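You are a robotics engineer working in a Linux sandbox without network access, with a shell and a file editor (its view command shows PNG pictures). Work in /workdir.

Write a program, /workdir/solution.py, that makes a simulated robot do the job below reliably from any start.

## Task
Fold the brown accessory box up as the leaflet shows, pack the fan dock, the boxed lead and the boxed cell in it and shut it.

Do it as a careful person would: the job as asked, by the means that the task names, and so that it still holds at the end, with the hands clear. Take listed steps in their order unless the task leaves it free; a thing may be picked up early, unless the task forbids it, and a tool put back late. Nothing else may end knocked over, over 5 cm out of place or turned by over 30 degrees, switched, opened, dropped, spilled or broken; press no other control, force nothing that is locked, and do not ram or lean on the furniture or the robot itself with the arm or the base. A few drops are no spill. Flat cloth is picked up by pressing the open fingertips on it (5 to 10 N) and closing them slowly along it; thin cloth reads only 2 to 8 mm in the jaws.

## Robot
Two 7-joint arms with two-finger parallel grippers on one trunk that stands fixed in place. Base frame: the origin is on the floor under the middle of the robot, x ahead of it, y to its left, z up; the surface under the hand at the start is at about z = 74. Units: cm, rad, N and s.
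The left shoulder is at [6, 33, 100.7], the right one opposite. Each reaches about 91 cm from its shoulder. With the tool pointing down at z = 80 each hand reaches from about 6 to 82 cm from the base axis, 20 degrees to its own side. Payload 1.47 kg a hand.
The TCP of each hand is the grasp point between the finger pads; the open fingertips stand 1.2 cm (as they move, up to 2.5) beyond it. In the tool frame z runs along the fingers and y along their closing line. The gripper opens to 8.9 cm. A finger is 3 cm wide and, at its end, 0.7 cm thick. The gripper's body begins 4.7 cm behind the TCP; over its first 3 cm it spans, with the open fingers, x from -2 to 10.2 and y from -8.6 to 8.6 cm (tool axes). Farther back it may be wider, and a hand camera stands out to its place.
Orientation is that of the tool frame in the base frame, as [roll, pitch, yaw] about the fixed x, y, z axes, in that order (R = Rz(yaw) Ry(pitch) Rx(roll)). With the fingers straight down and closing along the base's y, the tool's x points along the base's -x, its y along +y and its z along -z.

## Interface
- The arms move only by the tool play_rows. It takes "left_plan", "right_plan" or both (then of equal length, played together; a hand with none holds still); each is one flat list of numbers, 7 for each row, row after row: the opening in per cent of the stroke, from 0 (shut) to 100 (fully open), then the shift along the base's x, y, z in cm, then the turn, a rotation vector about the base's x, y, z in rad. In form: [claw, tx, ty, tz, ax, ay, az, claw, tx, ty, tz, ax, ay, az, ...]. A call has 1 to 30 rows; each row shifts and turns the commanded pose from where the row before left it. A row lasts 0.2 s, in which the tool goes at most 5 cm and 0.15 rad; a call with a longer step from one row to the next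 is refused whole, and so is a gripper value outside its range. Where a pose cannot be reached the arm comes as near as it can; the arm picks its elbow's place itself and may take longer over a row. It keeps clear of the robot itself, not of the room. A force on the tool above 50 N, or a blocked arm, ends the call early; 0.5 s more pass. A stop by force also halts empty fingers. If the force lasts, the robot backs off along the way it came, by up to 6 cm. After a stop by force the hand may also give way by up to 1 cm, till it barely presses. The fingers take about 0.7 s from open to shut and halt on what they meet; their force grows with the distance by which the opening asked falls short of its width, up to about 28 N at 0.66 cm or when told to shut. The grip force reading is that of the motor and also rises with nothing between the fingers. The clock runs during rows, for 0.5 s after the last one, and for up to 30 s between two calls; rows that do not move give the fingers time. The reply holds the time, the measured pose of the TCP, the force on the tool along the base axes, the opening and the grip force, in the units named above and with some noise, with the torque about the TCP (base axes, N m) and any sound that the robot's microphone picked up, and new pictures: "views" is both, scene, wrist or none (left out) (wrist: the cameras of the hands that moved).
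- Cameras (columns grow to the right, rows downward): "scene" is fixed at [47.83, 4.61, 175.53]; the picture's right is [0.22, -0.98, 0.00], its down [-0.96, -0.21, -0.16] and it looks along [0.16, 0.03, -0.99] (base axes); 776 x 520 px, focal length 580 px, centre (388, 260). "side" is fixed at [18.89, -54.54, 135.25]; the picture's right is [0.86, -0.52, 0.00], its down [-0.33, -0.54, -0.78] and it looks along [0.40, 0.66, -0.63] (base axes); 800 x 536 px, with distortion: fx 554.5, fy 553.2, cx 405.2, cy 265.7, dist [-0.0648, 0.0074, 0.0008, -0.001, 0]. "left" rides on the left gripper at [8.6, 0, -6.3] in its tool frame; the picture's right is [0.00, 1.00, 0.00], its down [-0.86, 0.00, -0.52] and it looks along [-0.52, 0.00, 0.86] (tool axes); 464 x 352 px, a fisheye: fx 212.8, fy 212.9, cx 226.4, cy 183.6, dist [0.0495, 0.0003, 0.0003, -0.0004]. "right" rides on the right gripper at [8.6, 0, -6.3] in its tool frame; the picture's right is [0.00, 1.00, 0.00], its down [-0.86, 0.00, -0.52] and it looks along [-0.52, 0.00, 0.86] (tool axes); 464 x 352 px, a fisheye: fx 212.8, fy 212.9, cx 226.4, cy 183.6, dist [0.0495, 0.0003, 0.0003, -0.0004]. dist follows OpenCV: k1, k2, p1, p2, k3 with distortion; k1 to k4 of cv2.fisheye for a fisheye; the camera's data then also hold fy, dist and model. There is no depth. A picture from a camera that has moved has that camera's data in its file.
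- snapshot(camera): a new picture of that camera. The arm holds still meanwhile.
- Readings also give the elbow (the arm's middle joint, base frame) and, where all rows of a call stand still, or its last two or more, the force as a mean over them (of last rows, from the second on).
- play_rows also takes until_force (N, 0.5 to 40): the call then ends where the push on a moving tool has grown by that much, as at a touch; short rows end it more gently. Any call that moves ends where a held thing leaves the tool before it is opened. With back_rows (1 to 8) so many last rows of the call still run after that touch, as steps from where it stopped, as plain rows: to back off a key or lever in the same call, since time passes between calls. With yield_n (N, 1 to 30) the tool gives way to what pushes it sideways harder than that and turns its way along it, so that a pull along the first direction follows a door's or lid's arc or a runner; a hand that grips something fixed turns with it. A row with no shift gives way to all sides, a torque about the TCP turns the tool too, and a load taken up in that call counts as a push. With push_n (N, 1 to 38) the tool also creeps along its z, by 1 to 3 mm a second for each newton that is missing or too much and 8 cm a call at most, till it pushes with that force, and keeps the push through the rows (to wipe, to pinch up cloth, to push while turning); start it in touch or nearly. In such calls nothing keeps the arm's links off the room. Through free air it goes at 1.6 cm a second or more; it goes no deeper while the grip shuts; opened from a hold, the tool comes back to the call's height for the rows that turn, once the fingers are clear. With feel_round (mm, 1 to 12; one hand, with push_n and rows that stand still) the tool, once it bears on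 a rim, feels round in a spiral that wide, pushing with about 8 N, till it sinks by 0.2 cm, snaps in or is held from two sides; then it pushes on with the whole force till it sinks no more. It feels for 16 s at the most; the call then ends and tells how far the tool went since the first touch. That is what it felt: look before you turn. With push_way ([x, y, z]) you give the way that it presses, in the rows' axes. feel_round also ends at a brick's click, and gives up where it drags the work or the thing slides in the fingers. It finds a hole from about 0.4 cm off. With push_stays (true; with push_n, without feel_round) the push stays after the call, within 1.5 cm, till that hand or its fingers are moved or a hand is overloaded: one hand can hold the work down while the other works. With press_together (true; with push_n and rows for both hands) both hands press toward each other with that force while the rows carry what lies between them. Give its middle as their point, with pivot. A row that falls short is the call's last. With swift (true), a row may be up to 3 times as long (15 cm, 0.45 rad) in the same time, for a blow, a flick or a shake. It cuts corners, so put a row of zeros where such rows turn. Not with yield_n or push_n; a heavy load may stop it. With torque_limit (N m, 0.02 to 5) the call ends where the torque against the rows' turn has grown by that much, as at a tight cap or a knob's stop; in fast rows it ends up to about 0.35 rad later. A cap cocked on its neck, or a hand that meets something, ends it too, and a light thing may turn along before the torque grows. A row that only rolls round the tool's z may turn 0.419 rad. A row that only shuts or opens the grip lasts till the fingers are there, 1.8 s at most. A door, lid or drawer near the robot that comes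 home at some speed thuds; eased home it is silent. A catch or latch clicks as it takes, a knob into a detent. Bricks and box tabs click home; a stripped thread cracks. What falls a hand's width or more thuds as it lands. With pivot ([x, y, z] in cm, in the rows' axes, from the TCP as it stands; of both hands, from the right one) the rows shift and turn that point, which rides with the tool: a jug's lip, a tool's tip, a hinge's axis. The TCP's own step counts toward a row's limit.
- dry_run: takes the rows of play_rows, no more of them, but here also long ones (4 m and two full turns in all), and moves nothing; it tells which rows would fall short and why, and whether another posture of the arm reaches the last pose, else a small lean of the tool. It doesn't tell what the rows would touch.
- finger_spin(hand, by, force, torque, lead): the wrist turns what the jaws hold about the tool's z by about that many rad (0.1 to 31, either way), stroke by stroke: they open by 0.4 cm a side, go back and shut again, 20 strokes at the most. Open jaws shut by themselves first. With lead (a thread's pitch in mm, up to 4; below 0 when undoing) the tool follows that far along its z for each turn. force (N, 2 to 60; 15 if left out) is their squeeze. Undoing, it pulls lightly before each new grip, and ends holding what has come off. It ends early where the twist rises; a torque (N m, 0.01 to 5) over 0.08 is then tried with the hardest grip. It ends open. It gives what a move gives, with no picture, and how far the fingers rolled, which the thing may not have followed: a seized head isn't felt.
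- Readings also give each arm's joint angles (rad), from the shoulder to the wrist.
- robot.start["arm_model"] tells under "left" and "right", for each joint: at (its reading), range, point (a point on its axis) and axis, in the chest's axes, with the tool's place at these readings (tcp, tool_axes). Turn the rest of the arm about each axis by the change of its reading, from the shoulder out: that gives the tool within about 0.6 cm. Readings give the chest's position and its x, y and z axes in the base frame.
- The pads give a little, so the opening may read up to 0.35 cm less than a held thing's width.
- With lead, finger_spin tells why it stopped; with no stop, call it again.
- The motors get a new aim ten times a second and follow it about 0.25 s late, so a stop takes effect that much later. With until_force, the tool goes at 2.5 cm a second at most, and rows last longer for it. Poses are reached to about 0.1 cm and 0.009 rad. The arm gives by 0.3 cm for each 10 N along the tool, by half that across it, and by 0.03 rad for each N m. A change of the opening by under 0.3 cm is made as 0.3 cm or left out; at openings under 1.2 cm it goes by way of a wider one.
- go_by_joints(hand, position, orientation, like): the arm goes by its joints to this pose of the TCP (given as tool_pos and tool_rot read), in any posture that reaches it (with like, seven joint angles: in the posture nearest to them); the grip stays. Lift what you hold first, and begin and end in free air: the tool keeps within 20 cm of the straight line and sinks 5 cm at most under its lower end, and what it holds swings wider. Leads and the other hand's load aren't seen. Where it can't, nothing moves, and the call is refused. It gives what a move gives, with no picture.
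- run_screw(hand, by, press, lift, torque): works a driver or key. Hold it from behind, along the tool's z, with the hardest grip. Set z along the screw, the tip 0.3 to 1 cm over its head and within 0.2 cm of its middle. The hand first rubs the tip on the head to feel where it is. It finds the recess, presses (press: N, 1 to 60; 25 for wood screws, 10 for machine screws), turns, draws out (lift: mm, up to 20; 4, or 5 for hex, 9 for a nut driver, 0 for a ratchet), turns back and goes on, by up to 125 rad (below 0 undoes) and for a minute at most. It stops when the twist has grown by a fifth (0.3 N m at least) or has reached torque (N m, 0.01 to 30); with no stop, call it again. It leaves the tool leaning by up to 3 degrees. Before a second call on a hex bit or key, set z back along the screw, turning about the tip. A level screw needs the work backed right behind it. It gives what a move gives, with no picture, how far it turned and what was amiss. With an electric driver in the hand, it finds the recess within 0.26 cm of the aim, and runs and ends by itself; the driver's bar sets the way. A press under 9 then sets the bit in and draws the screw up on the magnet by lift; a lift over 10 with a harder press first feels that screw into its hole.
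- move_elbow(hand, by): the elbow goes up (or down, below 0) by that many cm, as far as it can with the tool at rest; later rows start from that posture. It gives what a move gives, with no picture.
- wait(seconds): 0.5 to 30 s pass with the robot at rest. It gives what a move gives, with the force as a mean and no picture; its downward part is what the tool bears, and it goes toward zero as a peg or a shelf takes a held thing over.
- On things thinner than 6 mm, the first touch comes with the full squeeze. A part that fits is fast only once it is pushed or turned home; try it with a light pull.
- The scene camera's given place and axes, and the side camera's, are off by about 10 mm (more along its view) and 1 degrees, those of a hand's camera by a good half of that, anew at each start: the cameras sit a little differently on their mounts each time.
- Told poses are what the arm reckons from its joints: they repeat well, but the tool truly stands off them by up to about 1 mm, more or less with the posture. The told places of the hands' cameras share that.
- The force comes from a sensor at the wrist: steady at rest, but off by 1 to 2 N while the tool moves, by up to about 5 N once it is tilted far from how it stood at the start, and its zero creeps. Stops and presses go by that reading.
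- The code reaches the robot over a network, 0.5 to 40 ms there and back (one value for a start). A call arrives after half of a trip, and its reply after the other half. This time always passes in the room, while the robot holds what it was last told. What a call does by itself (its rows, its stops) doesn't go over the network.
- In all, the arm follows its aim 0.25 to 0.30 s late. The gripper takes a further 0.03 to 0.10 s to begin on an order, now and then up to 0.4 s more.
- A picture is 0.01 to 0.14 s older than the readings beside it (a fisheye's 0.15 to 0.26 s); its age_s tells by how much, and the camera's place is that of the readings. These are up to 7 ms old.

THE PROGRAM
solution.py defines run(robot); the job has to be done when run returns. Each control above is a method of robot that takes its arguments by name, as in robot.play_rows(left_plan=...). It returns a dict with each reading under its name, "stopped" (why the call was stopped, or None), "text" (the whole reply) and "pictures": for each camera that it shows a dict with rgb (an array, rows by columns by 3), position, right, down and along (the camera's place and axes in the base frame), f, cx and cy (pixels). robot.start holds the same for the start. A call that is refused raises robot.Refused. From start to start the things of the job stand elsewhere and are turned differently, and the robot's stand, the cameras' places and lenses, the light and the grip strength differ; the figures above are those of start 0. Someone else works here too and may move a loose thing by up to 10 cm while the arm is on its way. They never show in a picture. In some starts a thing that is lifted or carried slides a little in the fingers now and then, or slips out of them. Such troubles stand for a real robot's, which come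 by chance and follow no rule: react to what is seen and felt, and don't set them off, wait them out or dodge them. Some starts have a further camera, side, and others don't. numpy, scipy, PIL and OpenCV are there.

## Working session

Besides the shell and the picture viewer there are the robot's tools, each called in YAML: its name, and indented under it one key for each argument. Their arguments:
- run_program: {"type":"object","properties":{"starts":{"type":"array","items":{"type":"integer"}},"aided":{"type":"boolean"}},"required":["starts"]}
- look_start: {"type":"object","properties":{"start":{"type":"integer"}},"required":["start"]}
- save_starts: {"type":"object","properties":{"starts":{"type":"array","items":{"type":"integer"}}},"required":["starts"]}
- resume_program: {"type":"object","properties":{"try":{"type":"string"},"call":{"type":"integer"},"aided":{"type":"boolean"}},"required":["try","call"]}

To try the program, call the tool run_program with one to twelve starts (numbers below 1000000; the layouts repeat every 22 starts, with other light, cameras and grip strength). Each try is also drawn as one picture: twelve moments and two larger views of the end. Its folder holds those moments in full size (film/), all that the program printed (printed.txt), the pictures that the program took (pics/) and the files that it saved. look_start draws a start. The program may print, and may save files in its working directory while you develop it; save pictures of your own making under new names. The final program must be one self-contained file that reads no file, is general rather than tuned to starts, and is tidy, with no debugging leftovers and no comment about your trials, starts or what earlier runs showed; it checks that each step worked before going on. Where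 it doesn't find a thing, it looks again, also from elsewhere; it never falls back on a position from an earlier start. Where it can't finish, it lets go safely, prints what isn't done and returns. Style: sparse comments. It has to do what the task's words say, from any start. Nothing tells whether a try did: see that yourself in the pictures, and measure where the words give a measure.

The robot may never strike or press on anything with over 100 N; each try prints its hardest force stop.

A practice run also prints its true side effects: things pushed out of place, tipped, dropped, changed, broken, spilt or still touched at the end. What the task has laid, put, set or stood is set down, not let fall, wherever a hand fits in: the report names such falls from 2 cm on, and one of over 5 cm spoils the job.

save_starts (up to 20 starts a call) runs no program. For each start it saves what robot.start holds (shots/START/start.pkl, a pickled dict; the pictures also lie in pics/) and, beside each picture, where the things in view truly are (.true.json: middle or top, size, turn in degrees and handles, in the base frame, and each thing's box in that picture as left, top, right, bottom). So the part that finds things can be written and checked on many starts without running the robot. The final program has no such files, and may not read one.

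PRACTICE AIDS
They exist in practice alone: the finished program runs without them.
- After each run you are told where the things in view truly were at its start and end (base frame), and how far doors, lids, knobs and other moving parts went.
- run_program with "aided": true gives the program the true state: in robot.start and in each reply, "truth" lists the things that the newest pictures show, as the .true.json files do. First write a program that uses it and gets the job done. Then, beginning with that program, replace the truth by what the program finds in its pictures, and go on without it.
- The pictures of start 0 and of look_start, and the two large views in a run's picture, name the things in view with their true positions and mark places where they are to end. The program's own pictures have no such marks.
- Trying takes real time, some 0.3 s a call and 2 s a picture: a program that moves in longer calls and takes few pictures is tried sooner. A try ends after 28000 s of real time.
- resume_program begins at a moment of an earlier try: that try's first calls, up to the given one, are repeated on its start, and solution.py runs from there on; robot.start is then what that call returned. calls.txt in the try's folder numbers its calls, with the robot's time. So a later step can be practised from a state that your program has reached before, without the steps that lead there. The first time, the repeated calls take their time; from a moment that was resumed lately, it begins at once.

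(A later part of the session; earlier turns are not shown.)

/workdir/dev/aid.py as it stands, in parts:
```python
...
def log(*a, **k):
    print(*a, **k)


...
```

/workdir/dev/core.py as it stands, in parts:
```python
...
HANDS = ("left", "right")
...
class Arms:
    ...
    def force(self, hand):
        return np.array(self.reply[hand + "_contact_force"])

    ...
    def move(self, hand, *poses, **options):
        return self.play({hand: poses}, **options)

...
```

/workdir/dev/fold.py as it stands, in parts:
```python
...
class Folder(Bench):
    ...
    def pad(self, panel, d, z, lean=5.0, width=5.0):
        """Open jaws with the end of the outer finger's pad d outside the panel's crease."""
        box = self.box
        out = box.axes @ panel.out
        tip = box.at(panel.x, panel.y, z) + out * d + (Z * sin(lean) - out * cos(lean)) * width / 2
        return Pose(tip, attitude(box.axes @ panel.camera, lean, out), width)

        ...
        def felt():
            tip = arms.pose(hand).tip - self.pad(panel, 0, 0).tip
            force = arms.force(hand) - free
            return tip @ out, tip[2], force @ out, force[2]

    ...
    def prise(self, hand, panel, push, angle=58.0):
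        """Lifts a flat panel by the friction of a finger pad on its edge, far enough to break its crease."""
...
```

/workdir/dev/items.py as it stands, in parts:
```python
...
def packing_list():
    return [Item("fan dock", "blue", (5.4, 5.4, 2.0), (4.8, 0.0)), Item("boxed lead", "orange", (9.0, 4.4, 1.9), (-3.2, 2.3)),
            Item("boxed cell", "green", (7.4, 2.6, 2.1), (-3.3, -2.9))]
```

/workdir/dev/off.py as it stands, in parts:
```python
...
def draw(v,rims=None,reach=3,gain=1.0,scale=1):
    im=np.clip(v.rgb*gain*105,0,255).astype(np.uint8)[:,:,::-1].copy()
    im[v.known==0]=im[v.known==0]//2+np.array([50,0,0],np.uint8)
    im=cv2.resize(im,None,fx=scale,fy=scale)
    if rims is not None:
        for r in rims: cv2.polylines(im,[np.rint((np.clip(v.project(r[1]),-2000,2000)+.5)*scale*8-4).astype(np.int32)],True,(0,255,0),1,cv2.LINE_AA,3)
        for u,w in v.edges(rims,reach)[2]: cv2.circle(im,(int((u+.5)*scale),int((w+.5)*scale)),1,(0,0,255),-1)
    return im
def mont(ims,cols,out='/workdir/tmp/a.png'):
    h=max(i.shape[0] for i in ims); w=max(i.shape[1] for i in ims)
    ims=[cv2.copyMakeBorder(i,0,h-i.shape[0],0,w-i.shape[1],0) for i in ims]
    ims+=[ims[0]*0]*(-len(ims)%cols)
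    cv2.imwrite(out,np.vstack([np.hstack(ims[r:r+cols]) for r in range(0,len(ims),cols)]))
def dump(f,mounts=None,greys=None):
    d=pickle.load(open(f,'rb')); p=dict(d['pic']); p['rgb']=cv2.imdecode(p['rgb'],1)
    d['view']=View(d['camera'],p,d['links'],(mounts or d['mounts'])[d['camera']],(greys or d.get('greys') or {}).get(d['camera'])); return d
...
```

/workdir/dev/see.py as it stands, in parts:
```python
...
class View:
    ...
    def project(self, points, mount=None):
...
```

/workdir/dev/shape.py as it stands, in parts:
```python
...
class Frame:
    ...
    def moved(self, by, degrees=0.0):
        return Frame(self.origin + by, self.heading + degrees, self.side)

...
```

```bash
cd /workdir && cat dev/fold.py
```

```text
Panel = namedtuple("Panel", "name x y out length camera")
FRONT = Panel("front wall", 0, FRONT_Y, Y, WALL + ROLL_TOP + INNER, X)


class Folder(Bench):
    def finger(self, panel, d, z):
        """An upright finger whose inner face is d outside the panel's crease."""
        box = self.box
        return Pose(box.at(panel.x, panel.y, z) + box.axes @ panel.out * (d + FINGER), attitude(box.axes @ panel.camera))

    def pad(self, panel, d, z, lean=5.0, width=5.0):
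        """Open jaws with the end of the outer finger's pad d outside the panel's crease."""
        box = self.box
        out = box.axes @ panel.out
        tip = box.at(panel.x, panel.y, z) + out * d + (Z * sin(lean) - out * cos(lean)) * width / 2
        return Pose(tip, attitude(box.axes @ panel.camera, lean, out), width)

    def catch_edge(self, hand, panel, push):
        """Sets a pad on the table against a flat panel's edge; returns the table's height and the give, or None."""
        arms, length, out = self.arms, panel.length, self.box.axes @ panel.out

        def felt():
            tip = arms.pose(hand).tip - self.pad(panel, 0, 0).tip
            force = arms.force(hand) - free
            return tip @ out, tip[2], force @ out, force[2]

        for gap in (1.2, 0.4):
            arms.move(hand, self.pad(panel, length + gap, 3.0))
            if not arms.move(hand, self.pad(panel, length + gap, 0.7), until_force=10):
                return None
            free = arms.force(hand)
            on_table = not arms.move(hand, self.pad(panel, length + gap, -0.5), step=0.12, until_force=4)
            if on_table:
                break
        floor = felt()[1] if on_table else -0.2
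        log("   floor %.2f" % floor, on_table, end="")
        if floor > 0.22:
            return None
        d, z = length - 0.3, floor - 0.2
        arms.move(hand, self.pad(panel, length + gap - 0.1, z))
        for _ in range(6):
            arms.move(hand, self.pad(panel, d, z), step=0.35)
            edge, _, against, up = felt()
            log(" (%.2f %.0f %.0f)" % (edge - length, against, up), end="")
            missing = push + 0.3 * up * on_table - against
            if missing < 1.5 and (up > 1.0 or not on_table):
                self.box = self.box.moved(out * (edge - length))
                return floor, edge - d
            d -= np.clip(missing / 13, 0, 0.6)
            z -= np.clip((4 - up) / 25, -0.15, 0.2) * on_table

    def prise(self, hand, panel, push, angle=58.0):
        """Lifts a flat panel by the friction of a finger pad on its edge, far enough to break its crease."""
        caught = self.catch_edge(hand, panel, push)
        if not caught:
            return False
        (floor, give), length, path = caught, panel.length, []
        for a in np.arange(0.0, angle + 0.1, 12.5 / length):
            r = length - give * np.interp(a, [20, 60], [1, 0.6])
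            path.append(self.pad(panel, r * cos(a), floor + r * sin(a) + np.interp(a * length, [0, 30], [-0.15, 0.1]) * cos(a)))
        self.arms.move(hand, *path)
        log("   top", self.arms.force(hand), end="")
        note("prised")
        high = (length + 0.6) * sin(angle)
        self.arms.move(hand, self.pad(panel, (length + 0.8) * cos(angle), high), self.pad(panel, length + 1.5, high),
                       self.finger(panel, length + 1.5, high), step=1.2)
        return True

    def sweep(self, hand, panel, angle, dwell):
        """Takes a raised panel on with the face of an upright finger and bends it over to the angle."""
        arms, length = self.arms, panel.length
        arms.move(hand, self.finger(panel, length + 1.5, 4.0), self.finger(panel, length + 1.5, 0.3))
        path = []
        for a in np.append(np.arange(10.0, angle, 5.0), angle):
            r = length - np.interp(a, [20, 60, 90], [0.5, 0.35, 0.9])
            z = r * sin(a) - np.interp(a, [20, 60, 90], [0.4, 0.55, 0]) + CARD * max(0, -cos(a))
            path.append(self.finger(panel, r * cos(a) + CARD / 2 * sin(a), max(0.3, z)))
        arms.move(hand, *path, step=0.45)
        arms.wait(dwell)
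        log("   swept", arms.force(hand), end="")
        note("swept")
        back = [self.finger(panel, (length + 0.8) * cos(a), (length + 0.8) * sin(a)) for a in np.arange(min(angle, 140), 89, -12.0)]
        arms.move(hand, *back, self.finger(panel, length + 1.5, length + 2), step=1.5)

    def look_at(self, hand, panel):
        self.approach(hand, lambda: self.pad(panel, panel.length + 1.2, 0), panel.name)
        return self.angles[panel.name]

    def bend(self, hand, panel, holder, pin, push, angle, rest):
        """Folds a panel up and over until it stays at `rest` degrees or more."""
        for attempt in range(5):
            self.hold(holder, *pin)
            now = self.look_at(hand, panel)
            if now >= rest:
                return
            self.hold(holder, *pin)
            if now > 15 or self.prise(hand, panel, push + attempt):
                self.sweep(hand, panel, angle, 8 + 10 * attempt if now > 15 else 8)
                self.angles[panel.name] = rest + 10
        if self.look_at(hand, panel) < rest - 8:
            raise Failed("the %s does not stay up" % panel.name)

    def raise_side(self, sign):
        panel = Panel(named("side", sign), sign * SIDE_X, 2.0, sign * X, WALL, Y)
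        self.bend(self.front, panel, self.back, (-3.0 * sign, -2.0), 12, 140, 68)

    def slide(self, goal):
        """Draws the blank along the table by its raised side."""
        arms, hand = self.arms, self.front
        self.park(self.back)

        def grip(box, z, width):
            return Pose(box.at(-SIDE_X - 0.1 * width, 0, z), attitude(box.y), width)

        for _ in range(4):
            self.approach(hand, lambda: grip(self.box, 0, 5))
            box = self.box
            way, spin = goal.origin - box.origin, goal.turn_from(box)
            if np.linalg.norm(way) < 1.0 and abs(spin) < 3:
                return
            arms.move(hand, grip(box, 6.5, 5))
            if not arms.move(hand, grip(box, 2.4, 5), until_force=8):
                continue
            arms.move(hand, grip(box, 2.4, 0), grip(box, 2.4, 0), step=0.3)
            log("   side", arms.width(hand), end="")
            if arms.width(hand) > CARD / 2:
                arms.move(hand, *[grip(box.moved(way * k, spin * k), 2.4, 0) for k in np.linspace(0.1, 1, 10)], step=1.0, swing=0.05)
                self.box = goal
            arms.move(hand, *[arms.aim[hand].opened(5).shifted(-0.5 * self.box.x)] * 2)
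        raise Failed("the blank could not be drawn into reach")

    def fold_ear(self, hand, sign, end, angle, dwell):
        """Turns an ear in about its upright crease."""
        arms, name = self.arms, named("front ear" if end > 0 else "back ear", sign)

        def behind(a, away=0.0):
            along, normal = vec(-sign * sin(a), end * cos(a), 0), vec(sign * cos(a), end * sin(a), 0)
            corner = vec(1.0, 1.5, 0) * np.clip(4 * normal, -1, 1)
            p = vec(sign * (SIDE_X + away), end * EAR_Y, 1.6) + 3.8 * along + CARD / 2 * normal + corner
            return Pose(self.box.at(*p), attitude(end * self.box.y))

        self.approach(hand, lambda: behind(0, 3), height=10)
        if not arms.move(hand, behind(0, 3), until_force=8):
            raise Failed("there is no room beside the " + name)
        free, before = arms.force(hand), self.box
        arms.move(hand, *[behind(a) for a in np.append(np.arange(0, angle, 7.5), angle)], step=0.8)
        arms.wait(dwell)
        log("   ear", arms.force(hand) - free, end="")
        note("ear held")
        arms.move(hand, *[behind(a) for a in np.arange(angle - 15, 44, -15)], step=2)
        self.rise(hand, 10)
        self.angles[name] = 0.55 * angle
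        self.locate(name)
        if self.angles[name] < 45 or np.linalg.norm(self.box.origin - before.origin) > 1:
            raise Failed("the %s is not folded in" % name)

    def fold_back_ears(self):
        self.park(self.back)
        self.hold(self.front, 0, 2, force=15)
        for sign in (FAR, NEAR):
            self.fold_ear(self.back, sign, -1, 166, 6)

    def fold_front_ears(self):
        self.park(self.front)
        self.hold(self.back, 0, -3.5)
        for sign in (FAR, NEAR):
            self.fold_ear(self.front, sign, 1, 142, 3)

    def astride(self, inner, outer):
        """The jaws across the front wall, their pads' ends at these (distance inside the crease, height)."""
        box = self.box
        inner, outer = (box.at(0, FRONT_Y - s, z) for s, z in (inner, outer))
        lean = np.degrees(np.arctan2((inner - outer)[2], (outer - inner) @ box.y))
        return Pose((inner + outer) / 2, attitude(box.x, lean, box.y), np.linalg.norm(inner - outer))

    def crease_strip(self):
        """Wedges a pad under the inner wall and bends it over, so that the outer of its two creases gives first."""
        arms, hand, wall = self.arms, self.front, FRONT
        caught = self.catch_edge(hand, wall, 7)
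        if not caught:
            return
        (floor, give), path = caught, []
        for a in np.r_[0:6:1.2, 6:31:3.0]:
            r = wall.length - give - np.interp(a, [0, 15, 25, 30], [0, 0.3, 0.8, 1.2])
            z = floor + r * sin(a) + np.interp(a, [0, 3], [-0.15, 0.05])
            path.append(self.pad(wall, r * cos(a), z, np.interp(a, [4, 22], [5, 45])))

        def under(slope):
            d, z = WALL + 4 * cos(slope) + 0.15 * sin(slope), 4 * sin(slope) + np.interp(slope, [90, 130], [0.7, 0.3])
            return self.pad(wall, d, z, np.interp(slope, [45, 95], [45, 0]))

        arms.move(hand, *path)
        log(arms.force(hand), end="")
        note("lift", [self.back])
        arms.move(hand, *[under(a) for a in range(60, 141, 5)], step=0.45, swing=0.08)
        arms.wait(5)
        note("over", [self.back])
        arms.move(hand, *[under(a) for a in (120, 105, 95, 80)], self.pad(wall, wall.length, 4.5, 0), step=0.8)
        self.angles["wall top"] = 66

    def lift_wall(self):
        arms, hand, wall = self.arms, self.front, FRONT

        def held(angle, width=0.0):
            lean = np.interp(angle, [20, 70], [0, 15])
            crease = self.box.at(0, FRONT_Y + WALL * cos(angle), CARD / 2 + WALL * sin(angle))
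            return Pose(crease + 2.6 * (Z * cos(lean) - self.box.y * sin(lean)), attitude(self.box.x, -lean, self.box.y), width)

        arms.move(hand, self.pad(wall, wall.length - 0.5, 7, 0, 8))
        if not arms.move(hand, self.pad(wall, wall.length - 0.5, 2.6, 0, 8), until_force=8):
            return
        arms.move(hand, self.pad(wall, WALL + 0.15, 3.2, 0, 5), held(6, CARD), held(6), held(6), step=0.5)
        log(arms.width(hand), arms.force(hand), end="")
        note("clamped", [self.back])
        if arms.width(hand) > CARD / 2:
            arms.move(hand, *[held(a) for a in range(10, 81, 5)], step=0.45)
            arms.wait(5)
            arms.move(hand, *[held(a) for a in (65, 50, 40)], step=0.8)
            self.angles.update({"front wall": 36, "wall top": 62})
        arms.grip(hand, 5)
        arms.shift(hand, 6 * Z)
        note("free")

    def roll_front(self):
        for _ in range(8):
            self.hold(self.back, 0, -3.5)
            self.approach(self.front, lambda: self.pad(FRONT, FRONT.length + 1.2, 0), "front wall", "wall top")
            self.hold(self.back, 0, -3.5)
            if self.angles["front wall"] > 18:
                self.tuck()
                return self.lock_tabs()
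            if self.angles["wall top"] > 25:
                self.lift_wall()
            else:
                self.crease_strip()
        raise Failed("the front wall does not come up")

    def tuck(self):
        arms, hand = self.arms, self.front

        def backing(s, z):
            return self.astride((s + 8.8 * cos(48), z + 8.8 * sin(48)), (s, z))

        arms.move(hand, backing(-8, 10), backing(-8, 6), backing(-6, 1.5))
        arms.move(hand, backing(-3.6, 1.5), backing(-2.6, 2.6), backing(-1.4, 3.5), backing(0.05, 3.8), step=0.5)
        note("backed", [self.back])
        way = [(3.1, 8.5, 3.8), (3.7, 6.8, 3.8), (4.1, 5.2, 3.7), (4.1, 4.3, 3.5), (3.8, 3.45, 3.2), (3.3, 2.7, 2.7), (2.7, 2.0, 2.0)]
        for s, z, outer in way:
            arms.move(hand, self.astride((s, z), (0.0, outer)), step=0.25, swing=0.05)
            for _ in range(3):
                if arms.force(hand)[2] > 12:
                    arms.wait(1.5)
            log(arms.width(hand), arms.force(hand), end="")
            note("rolled", [self.back])

    def lock_tabs(self):
        """Rocks the squeezing jaws: one way lifts the tabs over the floor, the other pulls them into their slots."""
        arms, hand, box = self.arms, self.front, self.box

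        def rocked(s, z, lean, tight=0.7):
            across, inner = box.y * cos(lean) + Z * sin(lean), box.at(0, FRONT_Y - s, z)
            width = (box.at(0, FRONT_Y + CARD / 2, WALL + CARD / 2) - inner) @ across
            return Pose(inner + across * width / 2, attitude(box.x, -lean, box.y), max(0, width - tight))

        arms.clicks = 0
        for lean in (16, 18, 20, 20):
            arms.move(hand, rocked(3.2, 1.6, 8, -0.2), rocked(2.9, 1.0, lean, -0.2), step=0.3, swing=0.06)
            for k in np.linspace(0, 1, 6):
                arms.move(hand, rocked(2.4 - 1.5 * k, 1 + 0.5 * min(1, 1.2 * k), lean * (1 - k)), step=0.15, swing=0.03)
            arms.move(hand, *[rocked(0.85, 1.4, 0)] * 3)
            log(arms.width(hand), arms.force(hand), end="")
            note("squeezed", [self.back])
            if arms.width(hand) < 1.3:
                arms.move(hand, *[rocked(0.85, 1.4 - a / 50, a) for a in np.linspace(0, lean, 5)], step=0.15, swing=0.03)
                arms.wait(1)
                note("pulled", [self.back])
            if arms.clicks >= 2:
                break
        arms.move(hand, rocked(1.5, 1.5, 8, -1), rocked(1.5, 2.5, 0, -1.5), step=0.4)
        self.rise(hand)
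        note("locked", [self.back])
        if arms.clicks < 2:
            self.angles.update({"front wall": 60, "wall top": 75, "inner wall": 45})
            raise Failed("the inner wall's tabs did not click into their slots")
        self.angles.update({named(part, s): 90 for part in ("side", "front ear") for s in (NEAR, FAR)})
        self.angles.update({"front wall": 90, "wall top": 82, "inner wall": 97})

    def crease_lid(self):
        self.park(self.back)
        pin = (0, -15.5)
        for sign in (FAR, NEAR):
            self.bend(self.back, Panel(named("wing", sign), sign * WING_X, -22.0, sign * X, WING, -Y), self.front, pin, 17, 172, 88)
        self.bend(self.back, Panel("flap", 0, FLAP_Y, -Y, FLAP, X), self.front, pin, 18, 145, 72)

    def hold_roll(self):
        self.hold(self.front, 0, FRONT_Y + 0.05, WALL + 0.35, 20)

    def behind_lid(self, y, z):
        """A leaning finger with the lower edge of its tip at this place."""
        box = self.box
        return Pose(box.at(0, y, z) - FINGER * sin(45) * (box.y + Z), attitude(box.x, 45, -box.y))

    def on_lid(self, rise, r=9.3):
        """The leaning finger on the lid, which stands `rise` degrees above shut."""
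        off = CARD / 2 + 2 * FINGER * sin(max(0, 45 - rise))
        return self.behind_lid(BACK_Y + r * cos(rise) - off * sin(rise), 5.1 + r * sin(rise) + off * cos(rise))

    def push_lid(self, *poses, step):
        if not self.arms.move(self.back, *poses, step=step, until_force=15):
            raise Failed("the lid catches on something")

    def push_lid_up(self):
        """Slides the leaning finger under the lid and brings the back wall upright."""
        reach, start = WALL + LID, self.behind_lid(FLAP_Y - 4.5, 1.3)
        self.travel(self.back, start, 20)
        self.arms.move(self.back, start.shifted(5 * Z))
        self.push_lid(start, step=1.2)
        path = [self.behind_lid(BACK_Y - reach * cos(a) + 1.8, max(1.3, reach * sin(a) - 1.8)) for a in (0, 15, 30)]
        path += [self.behind_lid(BACK_Y - (reach - d) * cos(a) - CARD / 2 * sin(a), (reach - d) * sin(a))
                 for a, d in ((45, 2.5), (60, 3), (75, 4.5), (90, 6))]
        self.push_lid(*path, self.on_lid(72), step=1.2)

    def raise_lid(self):
        arms, hand = self.arms, self.back

        def on_flap(a, width, depth=1.2):
            box = self.box
            along, normal = -box.y * cos(a) + Z * sin(a), box.y * sin(a) + Z * cos(a)
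            return Pose(box.at(0, BACK_Y, CARD / 2) + along * (WALL + LID + 0.15) + normal * depth, attitude(box.x, a - 5, box.y), width)

        self.rise(self.front)
        self.approach(hand, lambda: on_flap(0, 3.5), "back wall", height=20)
        self.hold_roll()
        if self.angles["back wall"] < 6:
            arms.move(hand, on_flap(0, 3.5, 5))
            if not arms.move(hand, on_flap(0, 3.5), until_force=8):
                raise Failed("the jaws do not get round the flap")
            arms.move(hand, on_flap(0, 0), on_flap(0, 0))
            if arms.width(hand) < CARD / 2:
                raise Failed("the jaws missed the flap")
            arms.move(hand, *[on_flap(a, 0) for a in range(5, 56, 5)], step=1.2)
            note("lifted")
            arms.move(hand, *[on_flap(a, 0) for a in range(50, 19, -5)], step=1.2)
            arms.move(hand, on_flap(20, 4), on_flap(20, 4, 5))
            note("released")
        self.push_lid_up()
        note("lid up")
        arms.wait(15)
        arms.move(hand, self.on_lid(90), self.behind_lid(-14, 14), self.behind_lid(-24, 14), self.behind_lid(-30, 20), step=1.5)
        self.angles["back wall"] = 40
        self.locate("back wall")
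        if self.angles["back wall"] < 15:
            raise Failed("the lid has fallen back")

    def shut(self):
        arms, hand = self.arms, self.back

        def guide(y, z):
            box = self.box
            return Pose(box.at(0, y + 1.5 * cos(20), z - 1.5 * sin(20)), attitude(box.y, 20, box.y))

        self.park(hand)
        self.locate("back wall")
        self.hold_roll()
        self.push_lid_up()
        note("up")
        self.push_lid(*[self.on_lid(e) for e in (60, 50, 40, 33)], step=0.8)
        note("half")
        self.holding.pop(self.front)
        arms.move(self.front, guide(6.8, 7.0), guide(9.8, 7.2), step=1)
        self.push_lid(self.on_lid(26), self.on_lid(19), step=0.8)
        note("ajar")
        arms.move(self.front, guide(6.5, 7.2), step=0.5)
        self.push_lid(self.on_lid(12), step=0.8)
        note("guided")
        arms.move(self.front, guide(9, 7.2), guide(14, 12), step=1)
        self.push_lid(*[self.on_lid(e) for e in (6, 0)], step=0.5)
        arms.move(hand, self.on_lid(-3), step=0.2, until_force=12)
        arms.wait(15)
        arms.shift(hand, 3 * Z, step=0.5)
        for hand in HANDS:
            self.park(hand)
        self.angles.update({"back wall": 88, "lid": 90, "flap": 88})
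        self.locate("lid")
        note("shut", ["left", "right", "scene"])
        if self.angles["back wall"] + self.angles["lid"] < 170:
            raise Failed("the lid does not stay shut")
```

```bash
cd /workdir && cat dev/pack.py; cat dev/off.py; for f in tmp/t7.py tmp/t8.py tmp/t9.py tmp/t11.py; do echo "## $f"; cat $f; done; ls runs | tail -12
```

```text
LOW, HIGH = 2.8, 6.0
Carry = namedtuple("Carry", "hand width lean stops")


def rectangle(frame, x0, x1, y0, y1):
    return np.array([frame.at(x0, y0), frame.at(x1, y0), frame.at(x1, y1), frame.at(x0, y1)])


def raised(place, height):
    return place.moved(Z * height)


def between(a, b):
    way, spin = b.origin - a.origin, b.turn_from(a)
    return [a.moved(k * way, k * spin) for k in np.linspace(0, 1, 2 + int(np.linalg.norm(way) / 8 + abs(spin) / 15))]


def grasp(place, lean, width):
    """The jaws round an item at this place, with the camera toward the place's y."""
    return Pose(place.at(0, 0, 0.4 + 1.5 * sin(lean)), attitude(place.y, lean, -place.y), width)


class Packer(Folder):
    def crowding(self, item, place, width):
        """How far the open fingers would reach into the other items."""
        fingers = [place.at(s * (width / 2 + 1.7), t)[:2] for s in (-1, 1) for t in (-1.5, 0, 1.5)]
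        others = [other.corners()[:4, :2].astype(np.float32) for other in self.items if other is not item and other.place]
        return max([0] + [cv2.pointPolygonTest(outline, tuple(p), True) + 0.5 for outline in others for p in fingers])

    def plan(self, item, routes, leans=(0,), lengthwise=False):
        """The best hand, grip and route for an item that are within reach throughout, or None."""
        options = []
        for quarter in range(4):
            start, width = item.place.moved(0, 90 * quarter), item.size[1 - quarter % 2]
            if width > item.size[1] and not (lengthwise and width < 7.8):
                continue
            for stops in routes(start):
                stops = [start, *stops]
                way = [place for a, b in zip(stops, stops[1:]) for place in between(a, b)]
                cost = 0.5 * len(way) + 20 * self.crowding(item, start, width) + 3 * (width - item.size[1])
                cost += sum(3 * (self.top.room_at(place.origin) < 1) + 5 * self.top.stands_at(place.at(0, 10)) for place in way)
                options += [(cost + 0.2 * lean + 0.05 * abs(start.origin[1] - y), Carry(hand, width, lean, stops), [raised(start, 12), *way])
                            for lean in leans for hand, y in zip(HANDS, (33, -33))]
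        for _, carry, way in sorted(options, key=lambda option: option[0]):
            if self.arms.reaches(carry.hand, *[grasp(place, carry.lean, carry.width) for place in way]):
                return carry

    def ways_in(self, box, item, start):
        """Routes to the item's berth: low over the table, round the lid, then over a wall."""
        x, y, _ = box.local(start.origin)
        for s, skew in ((s, skew) for s in (NEAR, FAR) for skew in ((0, 25, -25) if y < -9 else (0,))):
            heading = box.heading - 90 * s * box.side
            if abs(x) < SIDE_X and abs(y) < FRONT_Y:
                stops = [(x, y, HIGH, start.heading)]
            elif y >= -9:
                k = min(1, 1 / max(abs(x) / 15.5, y / 14))
                stops = [(x, y, LOW, start.heading), (k * x, k * y, LOW, heading), (k * x, k * y, HIGH, heading)]
            else:
                stops = [(x, y, LOW, start.heading), (x, min(y, -38), LOW, start.heading)]
                stops += [(15.5 * s, along, z, heading + skew) for along, z in ((-38, LOW), (-16, LOW), (-11, HIGH))]
            stops += [(*item.berth, HIGH, heading), (*item.berth, CARD, heading)]
            yield [Frame(box.at(*stop[:3]), stop[3], 1) for stop in stops]

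    def look_for(self, item, views, near=None):
        """Looks for an item on the table and in the box, everywhere or only near a point."""
        areas = [(False, np.arange(self.top.edge, 100, 0.4), np.arange(-75, 70, 0.4))]
        if near is not None:
            areas = [(False, *[np.arange(c - 13, c + 13, 0.3) for c in near[:2]])]
        if near is None or (abs(self.box.local(near)[:2]) < 10).all():
            areas.insert(near is None, (True, *[np.arange(c - 8, c + 8, 0.25) for c in self.box.origin[:2]]))
        for item.on_card, xs, ys in areas:
            if item.find(views, xs, ys, self.table + CARD * item.on_card):
                return True
        return False

    def hunt(self, item):
        """Looks for an item all over the table, from above and then from other places."""
        for hand in HANDS:
            self.park(hand)
        if self.look_for(item, self.views(*self.mounts)):
            return
        for hand, y in (("left", 8), ("left", 42), ("right", -15), ("right", -48)):
            self.travel(hand, Pose(vec(self.top.edge + 14, y, self.table + 26), attitude(X, 20, -X)), 22)
            found = self.look_for(item, self.views(hand))
            self.park(hand)
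            if found:
                return
        raise Failed("the %s is not to be seen" % item.name)

    def hover(self, hand, pose):
        """Comes to a pose from the robot's side, clear of what stands at the back of the table."""
        self.make_way(hand, pose)
        if np.linalg.norm(self.arms.aim[hand].tip - pose.tip) > 4 or np.trace(self.arms.aim[hand].R.T @ pose.R) < 2.8:
            self.travel(hand, pose.shifted(-X * max(0, pose.tip[0] - self.top.edge - 25)), 20)
            self.arms.move(hand, pose.shifted(Z * (self.arms.aim[hand].tip[2] - pose.tip[2])))
        self.arms.move(hand, pose)

    def holds(self, carry):
        return abs(self.arms.width(carry.hand) - carry.width + 0.1) < 0.45

    def pick(self, item, planner):
        """Finds the item from above and takes it; returns how to carry it, or None."""
        arms = self.arms
        carry = planner()
        if not carry:
            return None
        seen = item.place
        self.hover(carry.hand, grasp(raised(carry.stops[0], 11), carry.lean, min(STROKE, carry.width + 2)))
        if not self.look_for(item, self.views(carry.hand), seen.origin):
            self.hunt(item)
            return None
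        hand, lean, before = carry.hand, carry.lean, carry.stops[0]
        carry = planner()
        log("   seen %s %.2f" % (item.name, item.score), item.place.origin - TRUE[item.name]["centre"], carry and (carry.hand, carry.width, carry.lean))
        if not carry or carry.hand != hand or np.linalg.norm(item.place.origin - seen.origin) > 3 or abs(carry.stops[0].turn_from(before)) > 25:
            return None
        start, gap = carry.stops[0], 1.0 if self.crowding(item, carry.stops[0], carry.width) else 2.0
        jaws = min(STROKE, carry.width + gap)
        arms.move(hand, grasp(raised(start, 6), carry.lean, jaws))
        if arms.move(hand, grasp(start, carry.lean, jaws), until_force=8):
            arms.move(hand, *[grasp(start, carry.lean, carry.width - 0.8)] * 3)
            log("   grip", arms.width(hand), arms.force(hand))
            if self.holds(carry):
                return carry
        self.let_go(hand, jaws)

    def let_go(self, hand, width):
        self.arms.grip(hand, min(STROKE, width))
        self.rise(hand, 12)

    def bring(self, carry, stops):
        """Carries what the hand holds through these places; False if it is lost or meets something."""
        poses = [grasp(stop, carry.lean, carry.width - 0.8) for stop in stops]
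        return self.arms.move(carry.hand, *poses, step=2.0, swing=0.1, carrying=True) and self.holds(carry)

    def set_down(self, carry):
        """Lowers what the hand holds until it stands; False if that is on top of something."""
        arms, hand = self.arms, carry.hand
        low = self.table + 0.4 + 1.5 * sin(carry.lean)
        if arms.shift(hand, Z * (low + 1.1 - arms.aim[hand].tip[2]), until_force=6, carrying=True):
            arms.shift(hand, -1.45 * Z, step=0.15, until_force=4, carrying=True)
        log("   down %.2f" % (arms.pose(hand).tip[2] - low), arms.force(hand), arms.width(hand))
        return arms.pose(hand).tip[2] < low + 1.6

    def deliver(self, item, carry, aim=None):
        """Carries an item along its route, sets it down and looks where it is."""
        hand = carry.hand
        try:
            if self.bring(carry, carry.stops[1:-1]) and aim:
                self.bring(carry, [aim()])
        finally:
            if self.holds(carry) and not self.set_down(carry):
                passed = np.argmin([np.linalg.norm(stop.origin - self.arms.pose(hand).tip) for stop in carry.stops[:-1]])
                self.arms.shift(hand, Z * (self.table + HIGH + 0.4 - self.arms.aim[hand].tip[2]), carrying=True)
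                self.bring(carry, carry.stops[max(1, passed):0:-1])
                self.set_down(carry)
            self.let_go(hand, carry.width + 0.8)
        if not self.look_for(item, self.views(hand), self.arms.pose(hand).tip):
            self.hunt(item)
        log("   put %.2f" % item.score, self.box.local(item.place.origin), self.box.local(vec(*TRUE[item.name]["centre"])))

    def put_aside(self, item, busy):
        """Moves an item to a bare spot outside the busy part of the table, from which it can be packed."""
        top, radius = self.top, np.hypot(*item.size[:2]) / 2
        others = [other.corners()[:4] for other in self.items if other is not item and not other.packed]
        free = (top.room > radius) & ~top.cover(busy, radius + 1) & ~top.cover(others, radius + 2.3)
        spots = grid(top.xs, top.ys, self.table)[::2, ::2][free[::2, ::2]]
        spots = spots[np.hypot(spots[:, 0] - 6, abs(spots[:, 1]) - 33) < 68]
        spots = spots[np.argsort(0.2 * np.linalg.norm(spots - item.place.origin, axis=1) - np.minimum(top.room_at(spots), 10))]
        lift = LOW if max(self.angles.values(), default=0) < 10 else HIGH

        choice = []
        while len(spots) and len(choice) < 6:
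            choice.append(spots[0])
            spots = spots[np.linalg.norm(spots - spots[0], axis=1) > 10]

        def planner():
            for spot in [*choice, self.box.at(0, 0, CARD)]:
                def routes(start):
                    goals = [Frame(spot, start.heading + spin, 1) for spin in (0, 45, -45)]
                    return [[raised(start, lift), raised(goal, lift), goal] for goal in goals]

                if carry := self.plan(item, routes, (0, 15, 25, 35), lengthwise=True):
                    return carry
            raise Failed("the %s cannot be set aside" % item.name)

        if carry := self.pick(item, planner):
            self.deliver(item, carry)

    def busy(self, work):
        """Where the blank and the fingers will go while it is brought to the work place and folded there."""
        box = self.box
        outlines = [rectangle(work, -18.5, 18.5, -27, 15), rectangle(work, -5, 5, -43, 30), rectangle(work, -10.5, 10.5, -34, 20),
                    rectangle(box, -18.5, 0, -2, 6)]
        for k in np.linspace(0, 1, 12):
            place = box.moved(k * (work.origin - box.origin), k * work.turn_from(box))
            outlines += [rectangle(place, -15.5, 15.5, -14.5, 14.5), rectangle(place, -10.3, 10.3, -33.4, 19.7), rectangle(place, -14, 14, -28.5, 0)]
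        return outlines

    def work_place(self):
        """Square to the table, and wholly on it if that leaves the far side in reach and clear of the leaflet."""
        top, side = self.top, self.box.side
        x = max(48, top.edge + 17) if top.edge < 38.5 else np.clip(top.edge + 11, 51, 55.5)
        while x > max(43, top.edge + 11) and any(top.stands_at(vec(x + 22.5, side * y)) for y in range(-20, 21, 4)):
            x -= 0.5
        return Frame((x, 6 * side, self.table), 90 * side, side)

    def make_room(self, items):
        """Sets aside those of the items that are in the way or out of easy reach."""
        for _ in range(12):
            busy = self.busy(self.work)
            awkward = [item for item in items if (self.top.cover(busy, 0) & self.top.cover([item.corners()[:4]], 0)).any()
                       or not self.plan(item, lambda start: self.ways_in(self.work, item, start))]
            if not awkward:
                return
            self.put_aside(awkward[0], busy)
        raise Failed("the table could not be cleared for folding")

    def in_berth(self, item):
        corners = self.box.local(item.corners()[:4])
        return (abs(corners[:, 0]) < 8.6).all() and (abs(corners[:, 1]) < 6.8).all() and np.linalg.norm(corners.mean(0)[:2] - item.berth) < 1.2

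    def pack(self, item):
        def planner():
            return self.plan(item, lambda start: self.ways_in(self.box, item, start))

        def over_berth():
            self.locate()
            return Frame(self.box.at(*item.berth, HIGH), self.box.heading + round(carry.stops[-1].turn_from(self.box) / 90) * 90, 1)

        for _ in range(8):
            if not planner():
                self.put_aside(item, self.busy(self.box))
                continue
            self.make_way(planner().hand, grasp(self.box, 0, 0))
            if carry := self.pick(item, planner):
                self.deliver(item, carry, over_berth)
                self.locate()
            if self.in_berth(item):
                item.packed = True
                return
        raise Failed("the %s does not lie in the box" % item.name)
import pickle,json,sys,glob,time,os
for f in ('core','shape','see','items'):
    if os.path.exists('/workdir/dev/%s.py'%f): exec(compile(open('/workdir/dev/%s.py'%f).read(),f,'exec'))
np.set_printoptions(precision=2,suppress=True,linewidth=200)
class Fake:
    def __init__(s,start): s.start=start
def shot(i):
    s=pickle.load(open(f'/workdir/shots/{i}/start.pkl','rb')); arms=Arms(Fake(s)); links={h:arms.links(h) for h in HANDS}
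    T={}
    for f in glob.glob(f'/workdir/shots/{i}/pics/*.true.json'):
        for t in json.load(open(f))['things']: T[t['name']]=t
    return [View(c,p,links,np.zeros(6)) for c,p in s['pictures'].items()],T
def draw(v,rims=None,reach=3,gain=1.0,scale=1):
    im=np.clip(v.rgb*gain*105,0,255).astype(np.uint8)[:,:,::-1].copy()
    im[v.known==0]=im[v.known==0]//2+np.array([50,0,0],np.uint8)
    im=cv2.resize(im,None,fx=scale,fy=scale)
    if rims is not None:
        for r in rims: cv2.polylines(im,[np.rint((np.clip(v.project(r[1]),-2000,2000)+.5)*scale*8-4).astype(np.int32)],True,(0,255,0),1,cv2.LINE_AA,3)
        for u,w in v.edges(rims,reach)[2]: cv2.circle(im,(int((u+.5)*scale),int((w+.5)*scale)),1,(0,0,255),-1)
    return im
def mont(ims,cols,out='/workdir/tmp/a.png'):
    h=max(i.shape[0] for i in ims); w=max(i.shape[1] for i in ims)
    ims=[cv2.copyMakeBorder(i,0,h-i.shape[0],0,w-i.shape[1],0) for i in ims]
    ims+=[ims[0]*0]*(-len(ims)%cols)
    cv2.imwrite(out,np.vstack([np.hstack(ims[r:r+cols]) for r in range(0,len(ims),cols)]))
def dump(f,mounts=None,greys=None):
    d=pickle.load(open(f,'rb')); p=dict(d['pic']); p['rgb']=cv2.imdecode(p['rgb'],1)
    d['view']=View(d['camera'],p,d['links'],(mounts or d['mounts'])[d['camera']],(greys or d.get('greys') or {}).get(d['camera'])); return d
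def surveyed(folder):
    F=sorted(glob.glob(folder+'/view_*.pkl')); mounts={c:np.zeros(6) for c in ('left','right','scene','side')}
    D=[]
    for f in F:
        d=pickle.load(open(f,'rb'))
        if d['why'] is not None or d['box']: break
        D.append(dump(f,mounts))
    V=[d['view'] for d in D]; box=find_box(V[:len(D[0]['mounts'])],74.,{})
    greys=table_greys(V,box)
    for v in V: v.balance(greys[v.camera])
    box,_,n=fit_box(V,box,{}, {}, (14, 10, 8, 5, 3, 2, 2), calibrate=True)
    return V,box,D[-1]['truth'],mounts,greys,n
## tmp/t7.py
exec(open('/workdir/dev/off.py').read())
ims=[]
for folder in sys.argv[1:]:
  for f in sorted(glob.glob(folder+'/view_*.pkl')):
    d=pickle.load(open(f,'rb'))
    if (d['why'] and d['why'][1]=='locate') or d['camera'] not in HANDS or not d['box']: continue
    d=dump(f); v=d['view']
    for it in packing_list():
        t=d['truth'].get(it.name); c=np.array(t['centre'])
        if it.name not in d['seen'] or np.linalg.norm(c-v.lens['position'])>23.5 or it.colour=='blue': continue
        u,w=v.project(c[None])[0].astype(int); win=np.s_[max(0,w-70):w+70,max(0,u-55):u+55]
        p=(np.dstack([np.maximum(v.paint['white'],v.paint['blue']),np.maximum(v.paint['white'],v.paint['green']),np.maximum(v.paint['white'],v.paint['orange'])])*255).astype(np.uint8)
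        if min(draw(v)[win].shape[:2])>20: ims+=[np.hstack([draw(v)[win],p[win]])]
mont(ims[:35],7)
## tmp/t8.py
exec(open('/workdir/dev/off.py').read())
items=packing_list()
for f in ['runs/063_start18/view_0031.pkl']+sorted(glob.glob('runs/063_start0/view_*.pkl')):
    d=dump(f); v=d['view']
    if d['why'] and d['why'][1]=='locate' or d['camera'] not in HANDS or not d['box']: continue
    box=Frame(*d['box']); out=[]
    for it in items:
        t=d['truth'][it.name]; c=np.array(t['centre'])
        if it.name not in d['seen'] or np.linalg.norm(c-v.lens['position'])>28: continue
        it.on_card=bool((abs(box.local(c)[:2])<9).all())
        ok=it.find([v],*[np.arange(k-8,k+8,.25) for k in c[:2]],74+CARD*it.on_card); per=90 if it.colour=='blue' else 180
        out.append("%s %d %.2f %s %.0f"%(it.name[-4:],it.on_card,it.score,(it.place.origin[:2]-c[:2]) if ok else '',((it.place.heading-t['yaw']+per/2)%per-per/2) if ok else 0))
    print(f[-8:-4],*out,sep=' | ')
## tmp/t9.py
exec(open('/workdir/dev/off.py').read())
exec(open('/workdir/dev/aid.py').read().split("class Job")[0])
def looks(folder):
    G={}
    for f in sorted(glob.glob(folder+'/view_*.pkl')):
        d=pickle.load(open(f,'rb'))
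        if d['why'] and d['why'][1]=='locate': G.setdefault(d['why'],[]).append(f)
    return G
if __name__=='__main__':
    G=looks(sys.argv[1]); ims=[]
    for k,(why,F) in list(enumerate(G.items()))[int(sys.argv[2]):int(sys.argv[3])]:
        D=[dump(f) for f in F]; T=D[-1]['truth']; box=true_frame(T,D[-1]['box'][2])
        A={n:T.get(true_name(n,box.side),{'now':0})['now'] for n in NAMES}
        for d in D:
            im=draw(d['view'],folded(box,A)); cv2.putText(im,"%d %d %s"%(k,why[0],why[2]),(5,15),0,.45,(0,255,255)); ims.append(im)
    mont(ims,4)
## tmp/t11.py
exec(open('/workdir/tmp/t9.py').read().split("if __name__")[0])
folder=sys.argv[1]; V,box,T,mounts,greys,n=surveyed(folder); print((n[:,0]/n[:,1]))
rng=np.random.default_rng(0); show_=[int(a) for a in sys.argv[2:]]; ims=[]
sh=lambda n:''.join(w[0] for w in n.split()).upper()+('i' if 'wing' in n else '')
for k,(why,F) in enumerate(looks(folder).items()):
    if show_ and k not in show_: continue
    D=[dump(f,mounts,greys) for f in F]; T=D[-1]['truth']; box=true_frame(T,D[-1]['box'][2]); V=[d['view'] for d in D]
    A={n:T.get(true_name(n,box.side),{'now':0})['now'] for n in NAMES}
    G={n:a+rng.normal(0,4) for n,a in A.items() if a>10}
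    t0=time.time(); b,a,q=track_box(V,box.moved(vec(*rng.normal(0,.3,2),0),rng.normal(0,1)),G,why[2])
    print(k,why[0],box.local(b.origin)[:2],"%.1f q%.2f %.1fs"%(b.turn_from(box),q,time.time()-t0),*["%s %.0f/%.0f"%(sh(n),a[n],A[n]) for n in a if n in why[2] or abs(a[n]-A[n])>7])
    for v in V: ims.append(draw(v,folded(b,a)))
if show_: mont(ims,4 if len(V)==2 else 3)
061_start4
062_start0
062_start13
062_start18
062_start20
062_start6
062_start9
063_start0
063_start18
064_start13
064_start18
064_start9
```

```bash
cd /workdir && nproc && head -40 runs/064_start13/log.txt | cut -c1-220; echo; cat runs/064_start9/log.txt | cut -c1-200 | grep -v "^ *located" | tail -70
```

```text
2
== find the blank
table 73.99050081748925 [-0.1  0.2  0.6]
survey [1.   1.   1.01 0.99 1.   1.   1.   1.   1.  ] [52.36  8.85 73.99] 90.90865266831808
work [52.    6.   73.99] 37.0
== make room
== raise the near side
   located 0.97 err [-0.06  0.06] 0.0 [look #35] 52.4 8.8 -179 t0 
   hold [-3.3 -1.5 36. ] [ 3.06 -1.86  0.71]
   located 0.97 err [-0.08  0.06] -0.2 [look #43]  
   located 0.96 err [-0.1   0.08] -0.3 NS -3/0 [look #49]  
   floor -0.17 True (0.76 18 11)   top [-0.3  0.3  0.1] [prised #57]  
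   swept [-0.3  0.   0.1] [swept #64]  
   located 0.91 err [-0.11  0.08] -0.3 NS 13/0 [look #72]  
   floor -0.16 True (0.76 19 12)   top [-0.4  0.1  0.5] [prised #80] 52.5 8.8 -179 t0 
   swept [-0.2  0.4 -0.2] [swept #87]  
   located 0.91 err [-0.21  0.07] -0.3 NS 13/0 [look #95]  
   floor -0.16 True (0.76 19 11)   top [-0.1  0.   0.5] [prised #103]  
   swept [ 0.2  0.  -0.1] [swept #110]  
   located 0.90 err [-0.19  0.09] -0.3 NS 14/0 [look #118]  
   floor -0.17 True (0.77 20 12)   top [-0.5  0.2  0.3] [prised #126]  
   swept [0.  0.  0.5] [swept #133]  
   located 0.91 err [-0.18  0.08] -0.3 NS 13/0 [look #141]  
   floor -0.17 True (0.78 19 10)   top [-0.2  0.3  0.4] [prised #149]  
   swept [-0.3  0.1  0.5] [swept #156]  
   located 0.90 err [-0.16  0.08] -0.2 NS 13/0 [look #164]  
Could not raise the near side: the near side does not stay up
   located 0.97 err [-0.09  0.08] 0.2 [look #174]  
   hold [-3.9 -2.1 34.9] [ 3.09 -1.91  0.71]
   located 0.95 err [-0.11  0.09] -0.4 [look #182]  
   located 0.95 err [-0.06  0.11] -0.3 NS -2/0 [look #188]  
   floor -0.14 True (0.88 20 12)   top [-0.4 -0.1  0.3] [prised #196]  
   swept [-0.3  0.2  0.1] [swept #203]  
   located 0.90 err [-0.2   0.11] -0.2 NS 14/0 [look #211] 52.6 8.8 -179 t0 
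   floor -0.16 True (0.83 19 12)   top [-0.6 -0.3  0.4] [prised #219]  
   swept [-0.5  0.1  0.3] [swept #226]  
   located 0.91 err [-0.19  0.11] -0.2 NS 13/0 [look #234]  
   floor -0.16 True (0.84 20 12)   top [-0.4 -0.2  0.7] [prised #242]  
   swept [-0.4  0.6  0.5] [swept #249]  
   located 0.90 err [-0.18  0.13] -0.2 NS 14/0 [look #257]  
   floor -0.18 True (0.85 20 12)   top [-0.4  0.   0.7] [prised #265]  

   floor 0.06 True (-0.09 3 3) (-0.26 12 0) (-0.25 11 1) (-0.27 12 2)   top [ 0.  -0.6  0.8] [prised #199]  fS=7
   swept [2.6 0.  3.8] [swept #206]  fS=135 fFE=-2 fBE=-2
== fold the back ears in
   hold [-1.9  0.5 16.6] [0.18 1.98 0.75]
   ear [-0.4  0.1  0.4] [ear held #239]  fS=71 fBE=159
   ear [ 0.6 -0.2  0. ] [ear held #255]  nS=72 nBE=156
== fold the front ears in
   hold [-3.5 -0.6 36. ] [ 0.28 -3.34  0.72]
   ear [-0.3  0.6  0.5] [ear held #286]  fS=78 fFE=136
   ear [0.6 0.7 0.3] [ear held #302]  nS=81 nFE=135
== roll the front wall over and lock it
   floor 0.06 True (-0.12 3 4) (-0.19 8 4)[0.5 3.7 0.9] [lift #327]  FW=5 WT=36 IW=14
 [over #330]  nS=82 nFE=93 fFE=93 FW=15 WT=130 IW=9
0.28 [ 0.2 -2.3  0.7] [clamped #341]  WT=76
 [free #348] 53.3 5.9 -180 t0 nS=76 fS=76 FW=42 WT=50
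 [backed #357]  nS=75 nFE=96 fFE=96 FW=86
5.68 [-0.6  2.1  0.5] [rolled #359]  nS=76 nFE=98 fFE=98 FW=88
4.72 [-1.2  1.5  1.8] [rolled #361]  nS=80 fS=80 nFE=104 fFE=104 FW=90 WT=61
4.52 [-1.5  0.4  4.9] [rolled #363]  nS=86 fS=86 nFE=106 fFE=107 WT=76 IW=9
4.28 [-0.6  0.7  5.2] [rolled #365]  nS=90 fS=90 nFE=101 fFE=102 WT=89
3.84 [-1.1  1.1  6. ] [rolled #367]  nFE=94 fFE=95 WT=98 IW=13
3.4 [-1.9  2.3  8.9] [rolled #369]  IW=26
2.72 [-0.7  2.5  8.4] [rolled #372]  nFE=90 fFE=91 IW=44
2.11 [ 0.  -6.2  7.3] [squeezed #381]  FW=89 WT=96 IW=63
1.72 [-3.4 -4.8 10.2] [squeezed #390]  nS=89 fS=89 WT=81 IW=86
0.97 [-2.2 -0.1  9.4] [squeezed #399]  WT=78 IW=103
NOTE 400 play_rows ['heard: click, click']
 [pulled #402]  FW=90 WT=80 IW=101
 [locked #405]  
== crease the lid's wings and flap
   hold [-3.7  1.4 35.8] [  0.24 -15.61   0.76]
   floor 0.01 True (0.08 7 1) (-0.05 15 -1) (-0.07 16 1) (-0.09 17 1) (-0.10 17 2)   top [9.3 0.4 3.8] [prised #438] 53.3 5.9 180 t0 IW=99 fW=51
   swept [-0.4 -0.7  3.9] [swept #445]  fW=164
   floor -0.20 True (0.03 8 5) (-0.06 16 6) (-0.08 19 6)   top [-7.3 -0.1  3. ] [prised #469] 53.4 5.8 -180 t0 nW=56
   swept [-1.8 -0.3  3.1] [swept #476]  nW=163
   floor 0.06 True (-0.11 4 3) (-0.20 10 4) (-0.30 17 5) (-0.33 19 5)   top [ -2.9 -13.4   8.6] [prised #500]  FL=48
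   swept [-0.4 -3.   1.2] [swept #507] 53.4 5.9 -180 t0 FL=143
== raise the back wall and the lid
   hold [-1.3  1.3 19.4] [0.12 8.3  5.07]
 [lifted #541] 53.4 5.8 -180 t1 BW=43 LID=15 FL=82
 [released #545] 53.5 5.8 -180 t0 LID=-0 FL=85
 [lid up #554] 53.5 5.8 -180 t1 BW=91 LID=15
== pack the fan dock
   seen fan dock 0.84 [ 0.07  0.01 -1.  ] ('left', 5.4, 0)
   grip 5.4 [ 0.2 -0.5  0.1]
   down 0.72 [ 0.2 -0.4  1.1] 5.4
   put 0.72 [5.02 0.1  0.3 ] [ 4.84 -0.02  1.3 ]
== pack the boxed lead
   seen boxed lead 0.74 [-0.12  0.44 -0.9 ] ('right', 4.4, 0)
   seen boxed lead 0.66 [-0.14  0.55 -0.9 ] ('right', 4.4, 0)
   seen boxed lead 0.70 [ 0.09 -0.75 -0.9 ] ('right', 4.4, 0)
   grip 4.33 [ 0.4  0.6 -0.6]
   down 0.02 [0.4 0.4 0.1] 4.33
   put 0.76 [-2.8   2.25  0.3 ] [-2.36  2.35  1.2 ]
== pack the boxed cell
   seen boxed cell 0.64 [-0.11  0.18 -1.  ] ('right', 2.6, 0)
   grip 2.6 [ 0.5  0.6 -0.2]
   put 0.76 [ 16.58 -50.04   0.  ] [ 16.69 -50.05   1.  ]
   seen boxed cell 0.59 [-0.23 -0.   -1.  ] ('right', 2.6, 0)
   grip 2.6 [ 0.6  0.5 -0.3]
   down 0.19 [ 0.8  0.3 -0.3] 2.6
   put 0.87 [-3.26 -3.09  0.3 ] [-2.97 -2.98  1.3 ]
== shut the box
   hold [-1.8  0.9 19.7] [0.14 8.29 5.01]
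 [up #712] 53.5 5.8 -180 t1 BW=91 LID=15
 [half #715] 53.5 5.8 -180 t0 LID=54
 [ajar #719]  LID=69
 [guided #723]  LID=75 FL=108
 [shut #739]  
The box is folded, packed and shut.
```

```bash
cd /workdir && python3 - <<'E'
import re
s=open('dev/fold.py').read()
old=s[s.index("        for gap in (1.2, 0.4):"):s.index("    def prise(self")]
new='''        for gap in (1.2, 0.4):
            arms.move(hand, self.pad(panel, length + gap, 3.0))
            if not arms.move(hand, self.pad(panel, length + gap, 0.7), until_force=10):
                return None
            free = arms.force(hand)
            arms.move(hand, self.pad(panel, length + gap, -0.5), step=0.12, until_force=4)
            floor = felt()[1]
            # Beyond the table's edge it is the inner finger that touches, on the card.
            on_table = floor > -0.08
            if on_table or self.pad(panel, length - 1.5, 0, width=0).tip[0] < self.top.edge:
                level = floor
                break
        else:
            level = floor = max(floor, -0.2) + 0.22
        log("   floor %.2f" % floor, on_table, end="")
        if floor > 0.22:
            return None
        d, z = length - 0.3, level - 0.2 * on_table
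        arms.move(hand, self.pad(panel, length + gap, z + 0.3 * (not on_table)), self.pad(panel, length + gap - 0.1, z))
        for _ in range(6):
            arms.move(hand, self.pad(panel, d, z), step=0.35)
            edge, height, against, up = felt()
            log(" (%.2f %.2f %.0f %.0f)" % (edge - length, height, against, up), end="")
            missing = push + 0.3 * up * on_table - against
            if edge < length - 1.0:
                return None
            if missing < 1.5 and (up > 1.0 or not on_table):
                self.box = self.box.moved(out * np.clip(edge - length, -0.5, 0.4))
                return floor, min(edge, length + 0.4) - d
            d -= np.clip(missing / 13, 0, 0.6)
            z -= np.clip((4 - up) / 25, -0.15, 0.2) * on_table

'''
s=s.replace(old,new)
open('dev/fold.py','w').write(s)
E
cat > tmp/t12.py <<'E'
exec(open('/workdir/dev/off.py').read())
ims=[]
for folder in sys.argv[1:]:
  for f in sorted(glob.glob(folder+'/view_*.pkl')):
    d=pickle.load(open(f,'rb'))
    if (d['why'] and d['why'][1]=='locate') or d['camera'] not in HANDS or not d['box']: continue
    d=dump(f); v=d['view']
    for it in packing_list():
        t=d['truth'].get(it.name); c=np.array(t['centre'])
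        if it.name not in d['seen'] or np.linalg.norm(c-v.lens['position'])>23.5 : continue
        u,w=v.project(c[None])[0].astype(int); win=np.s_[max(0,w-70):w+70,max(0,u-60):u+60]
        if min(draw(v)[win].shape[:2])>60: ims+=[cv2.resize(draw(v)[win],None,fx=2,fy=2)]
print(len(ims)); mont(ims[::max(1,len(ims)//18)][:18],6)
E
python3 tmp/t12.py runs/063_start0 runs/064_start9 runs/064_start18
```

```text
52
```

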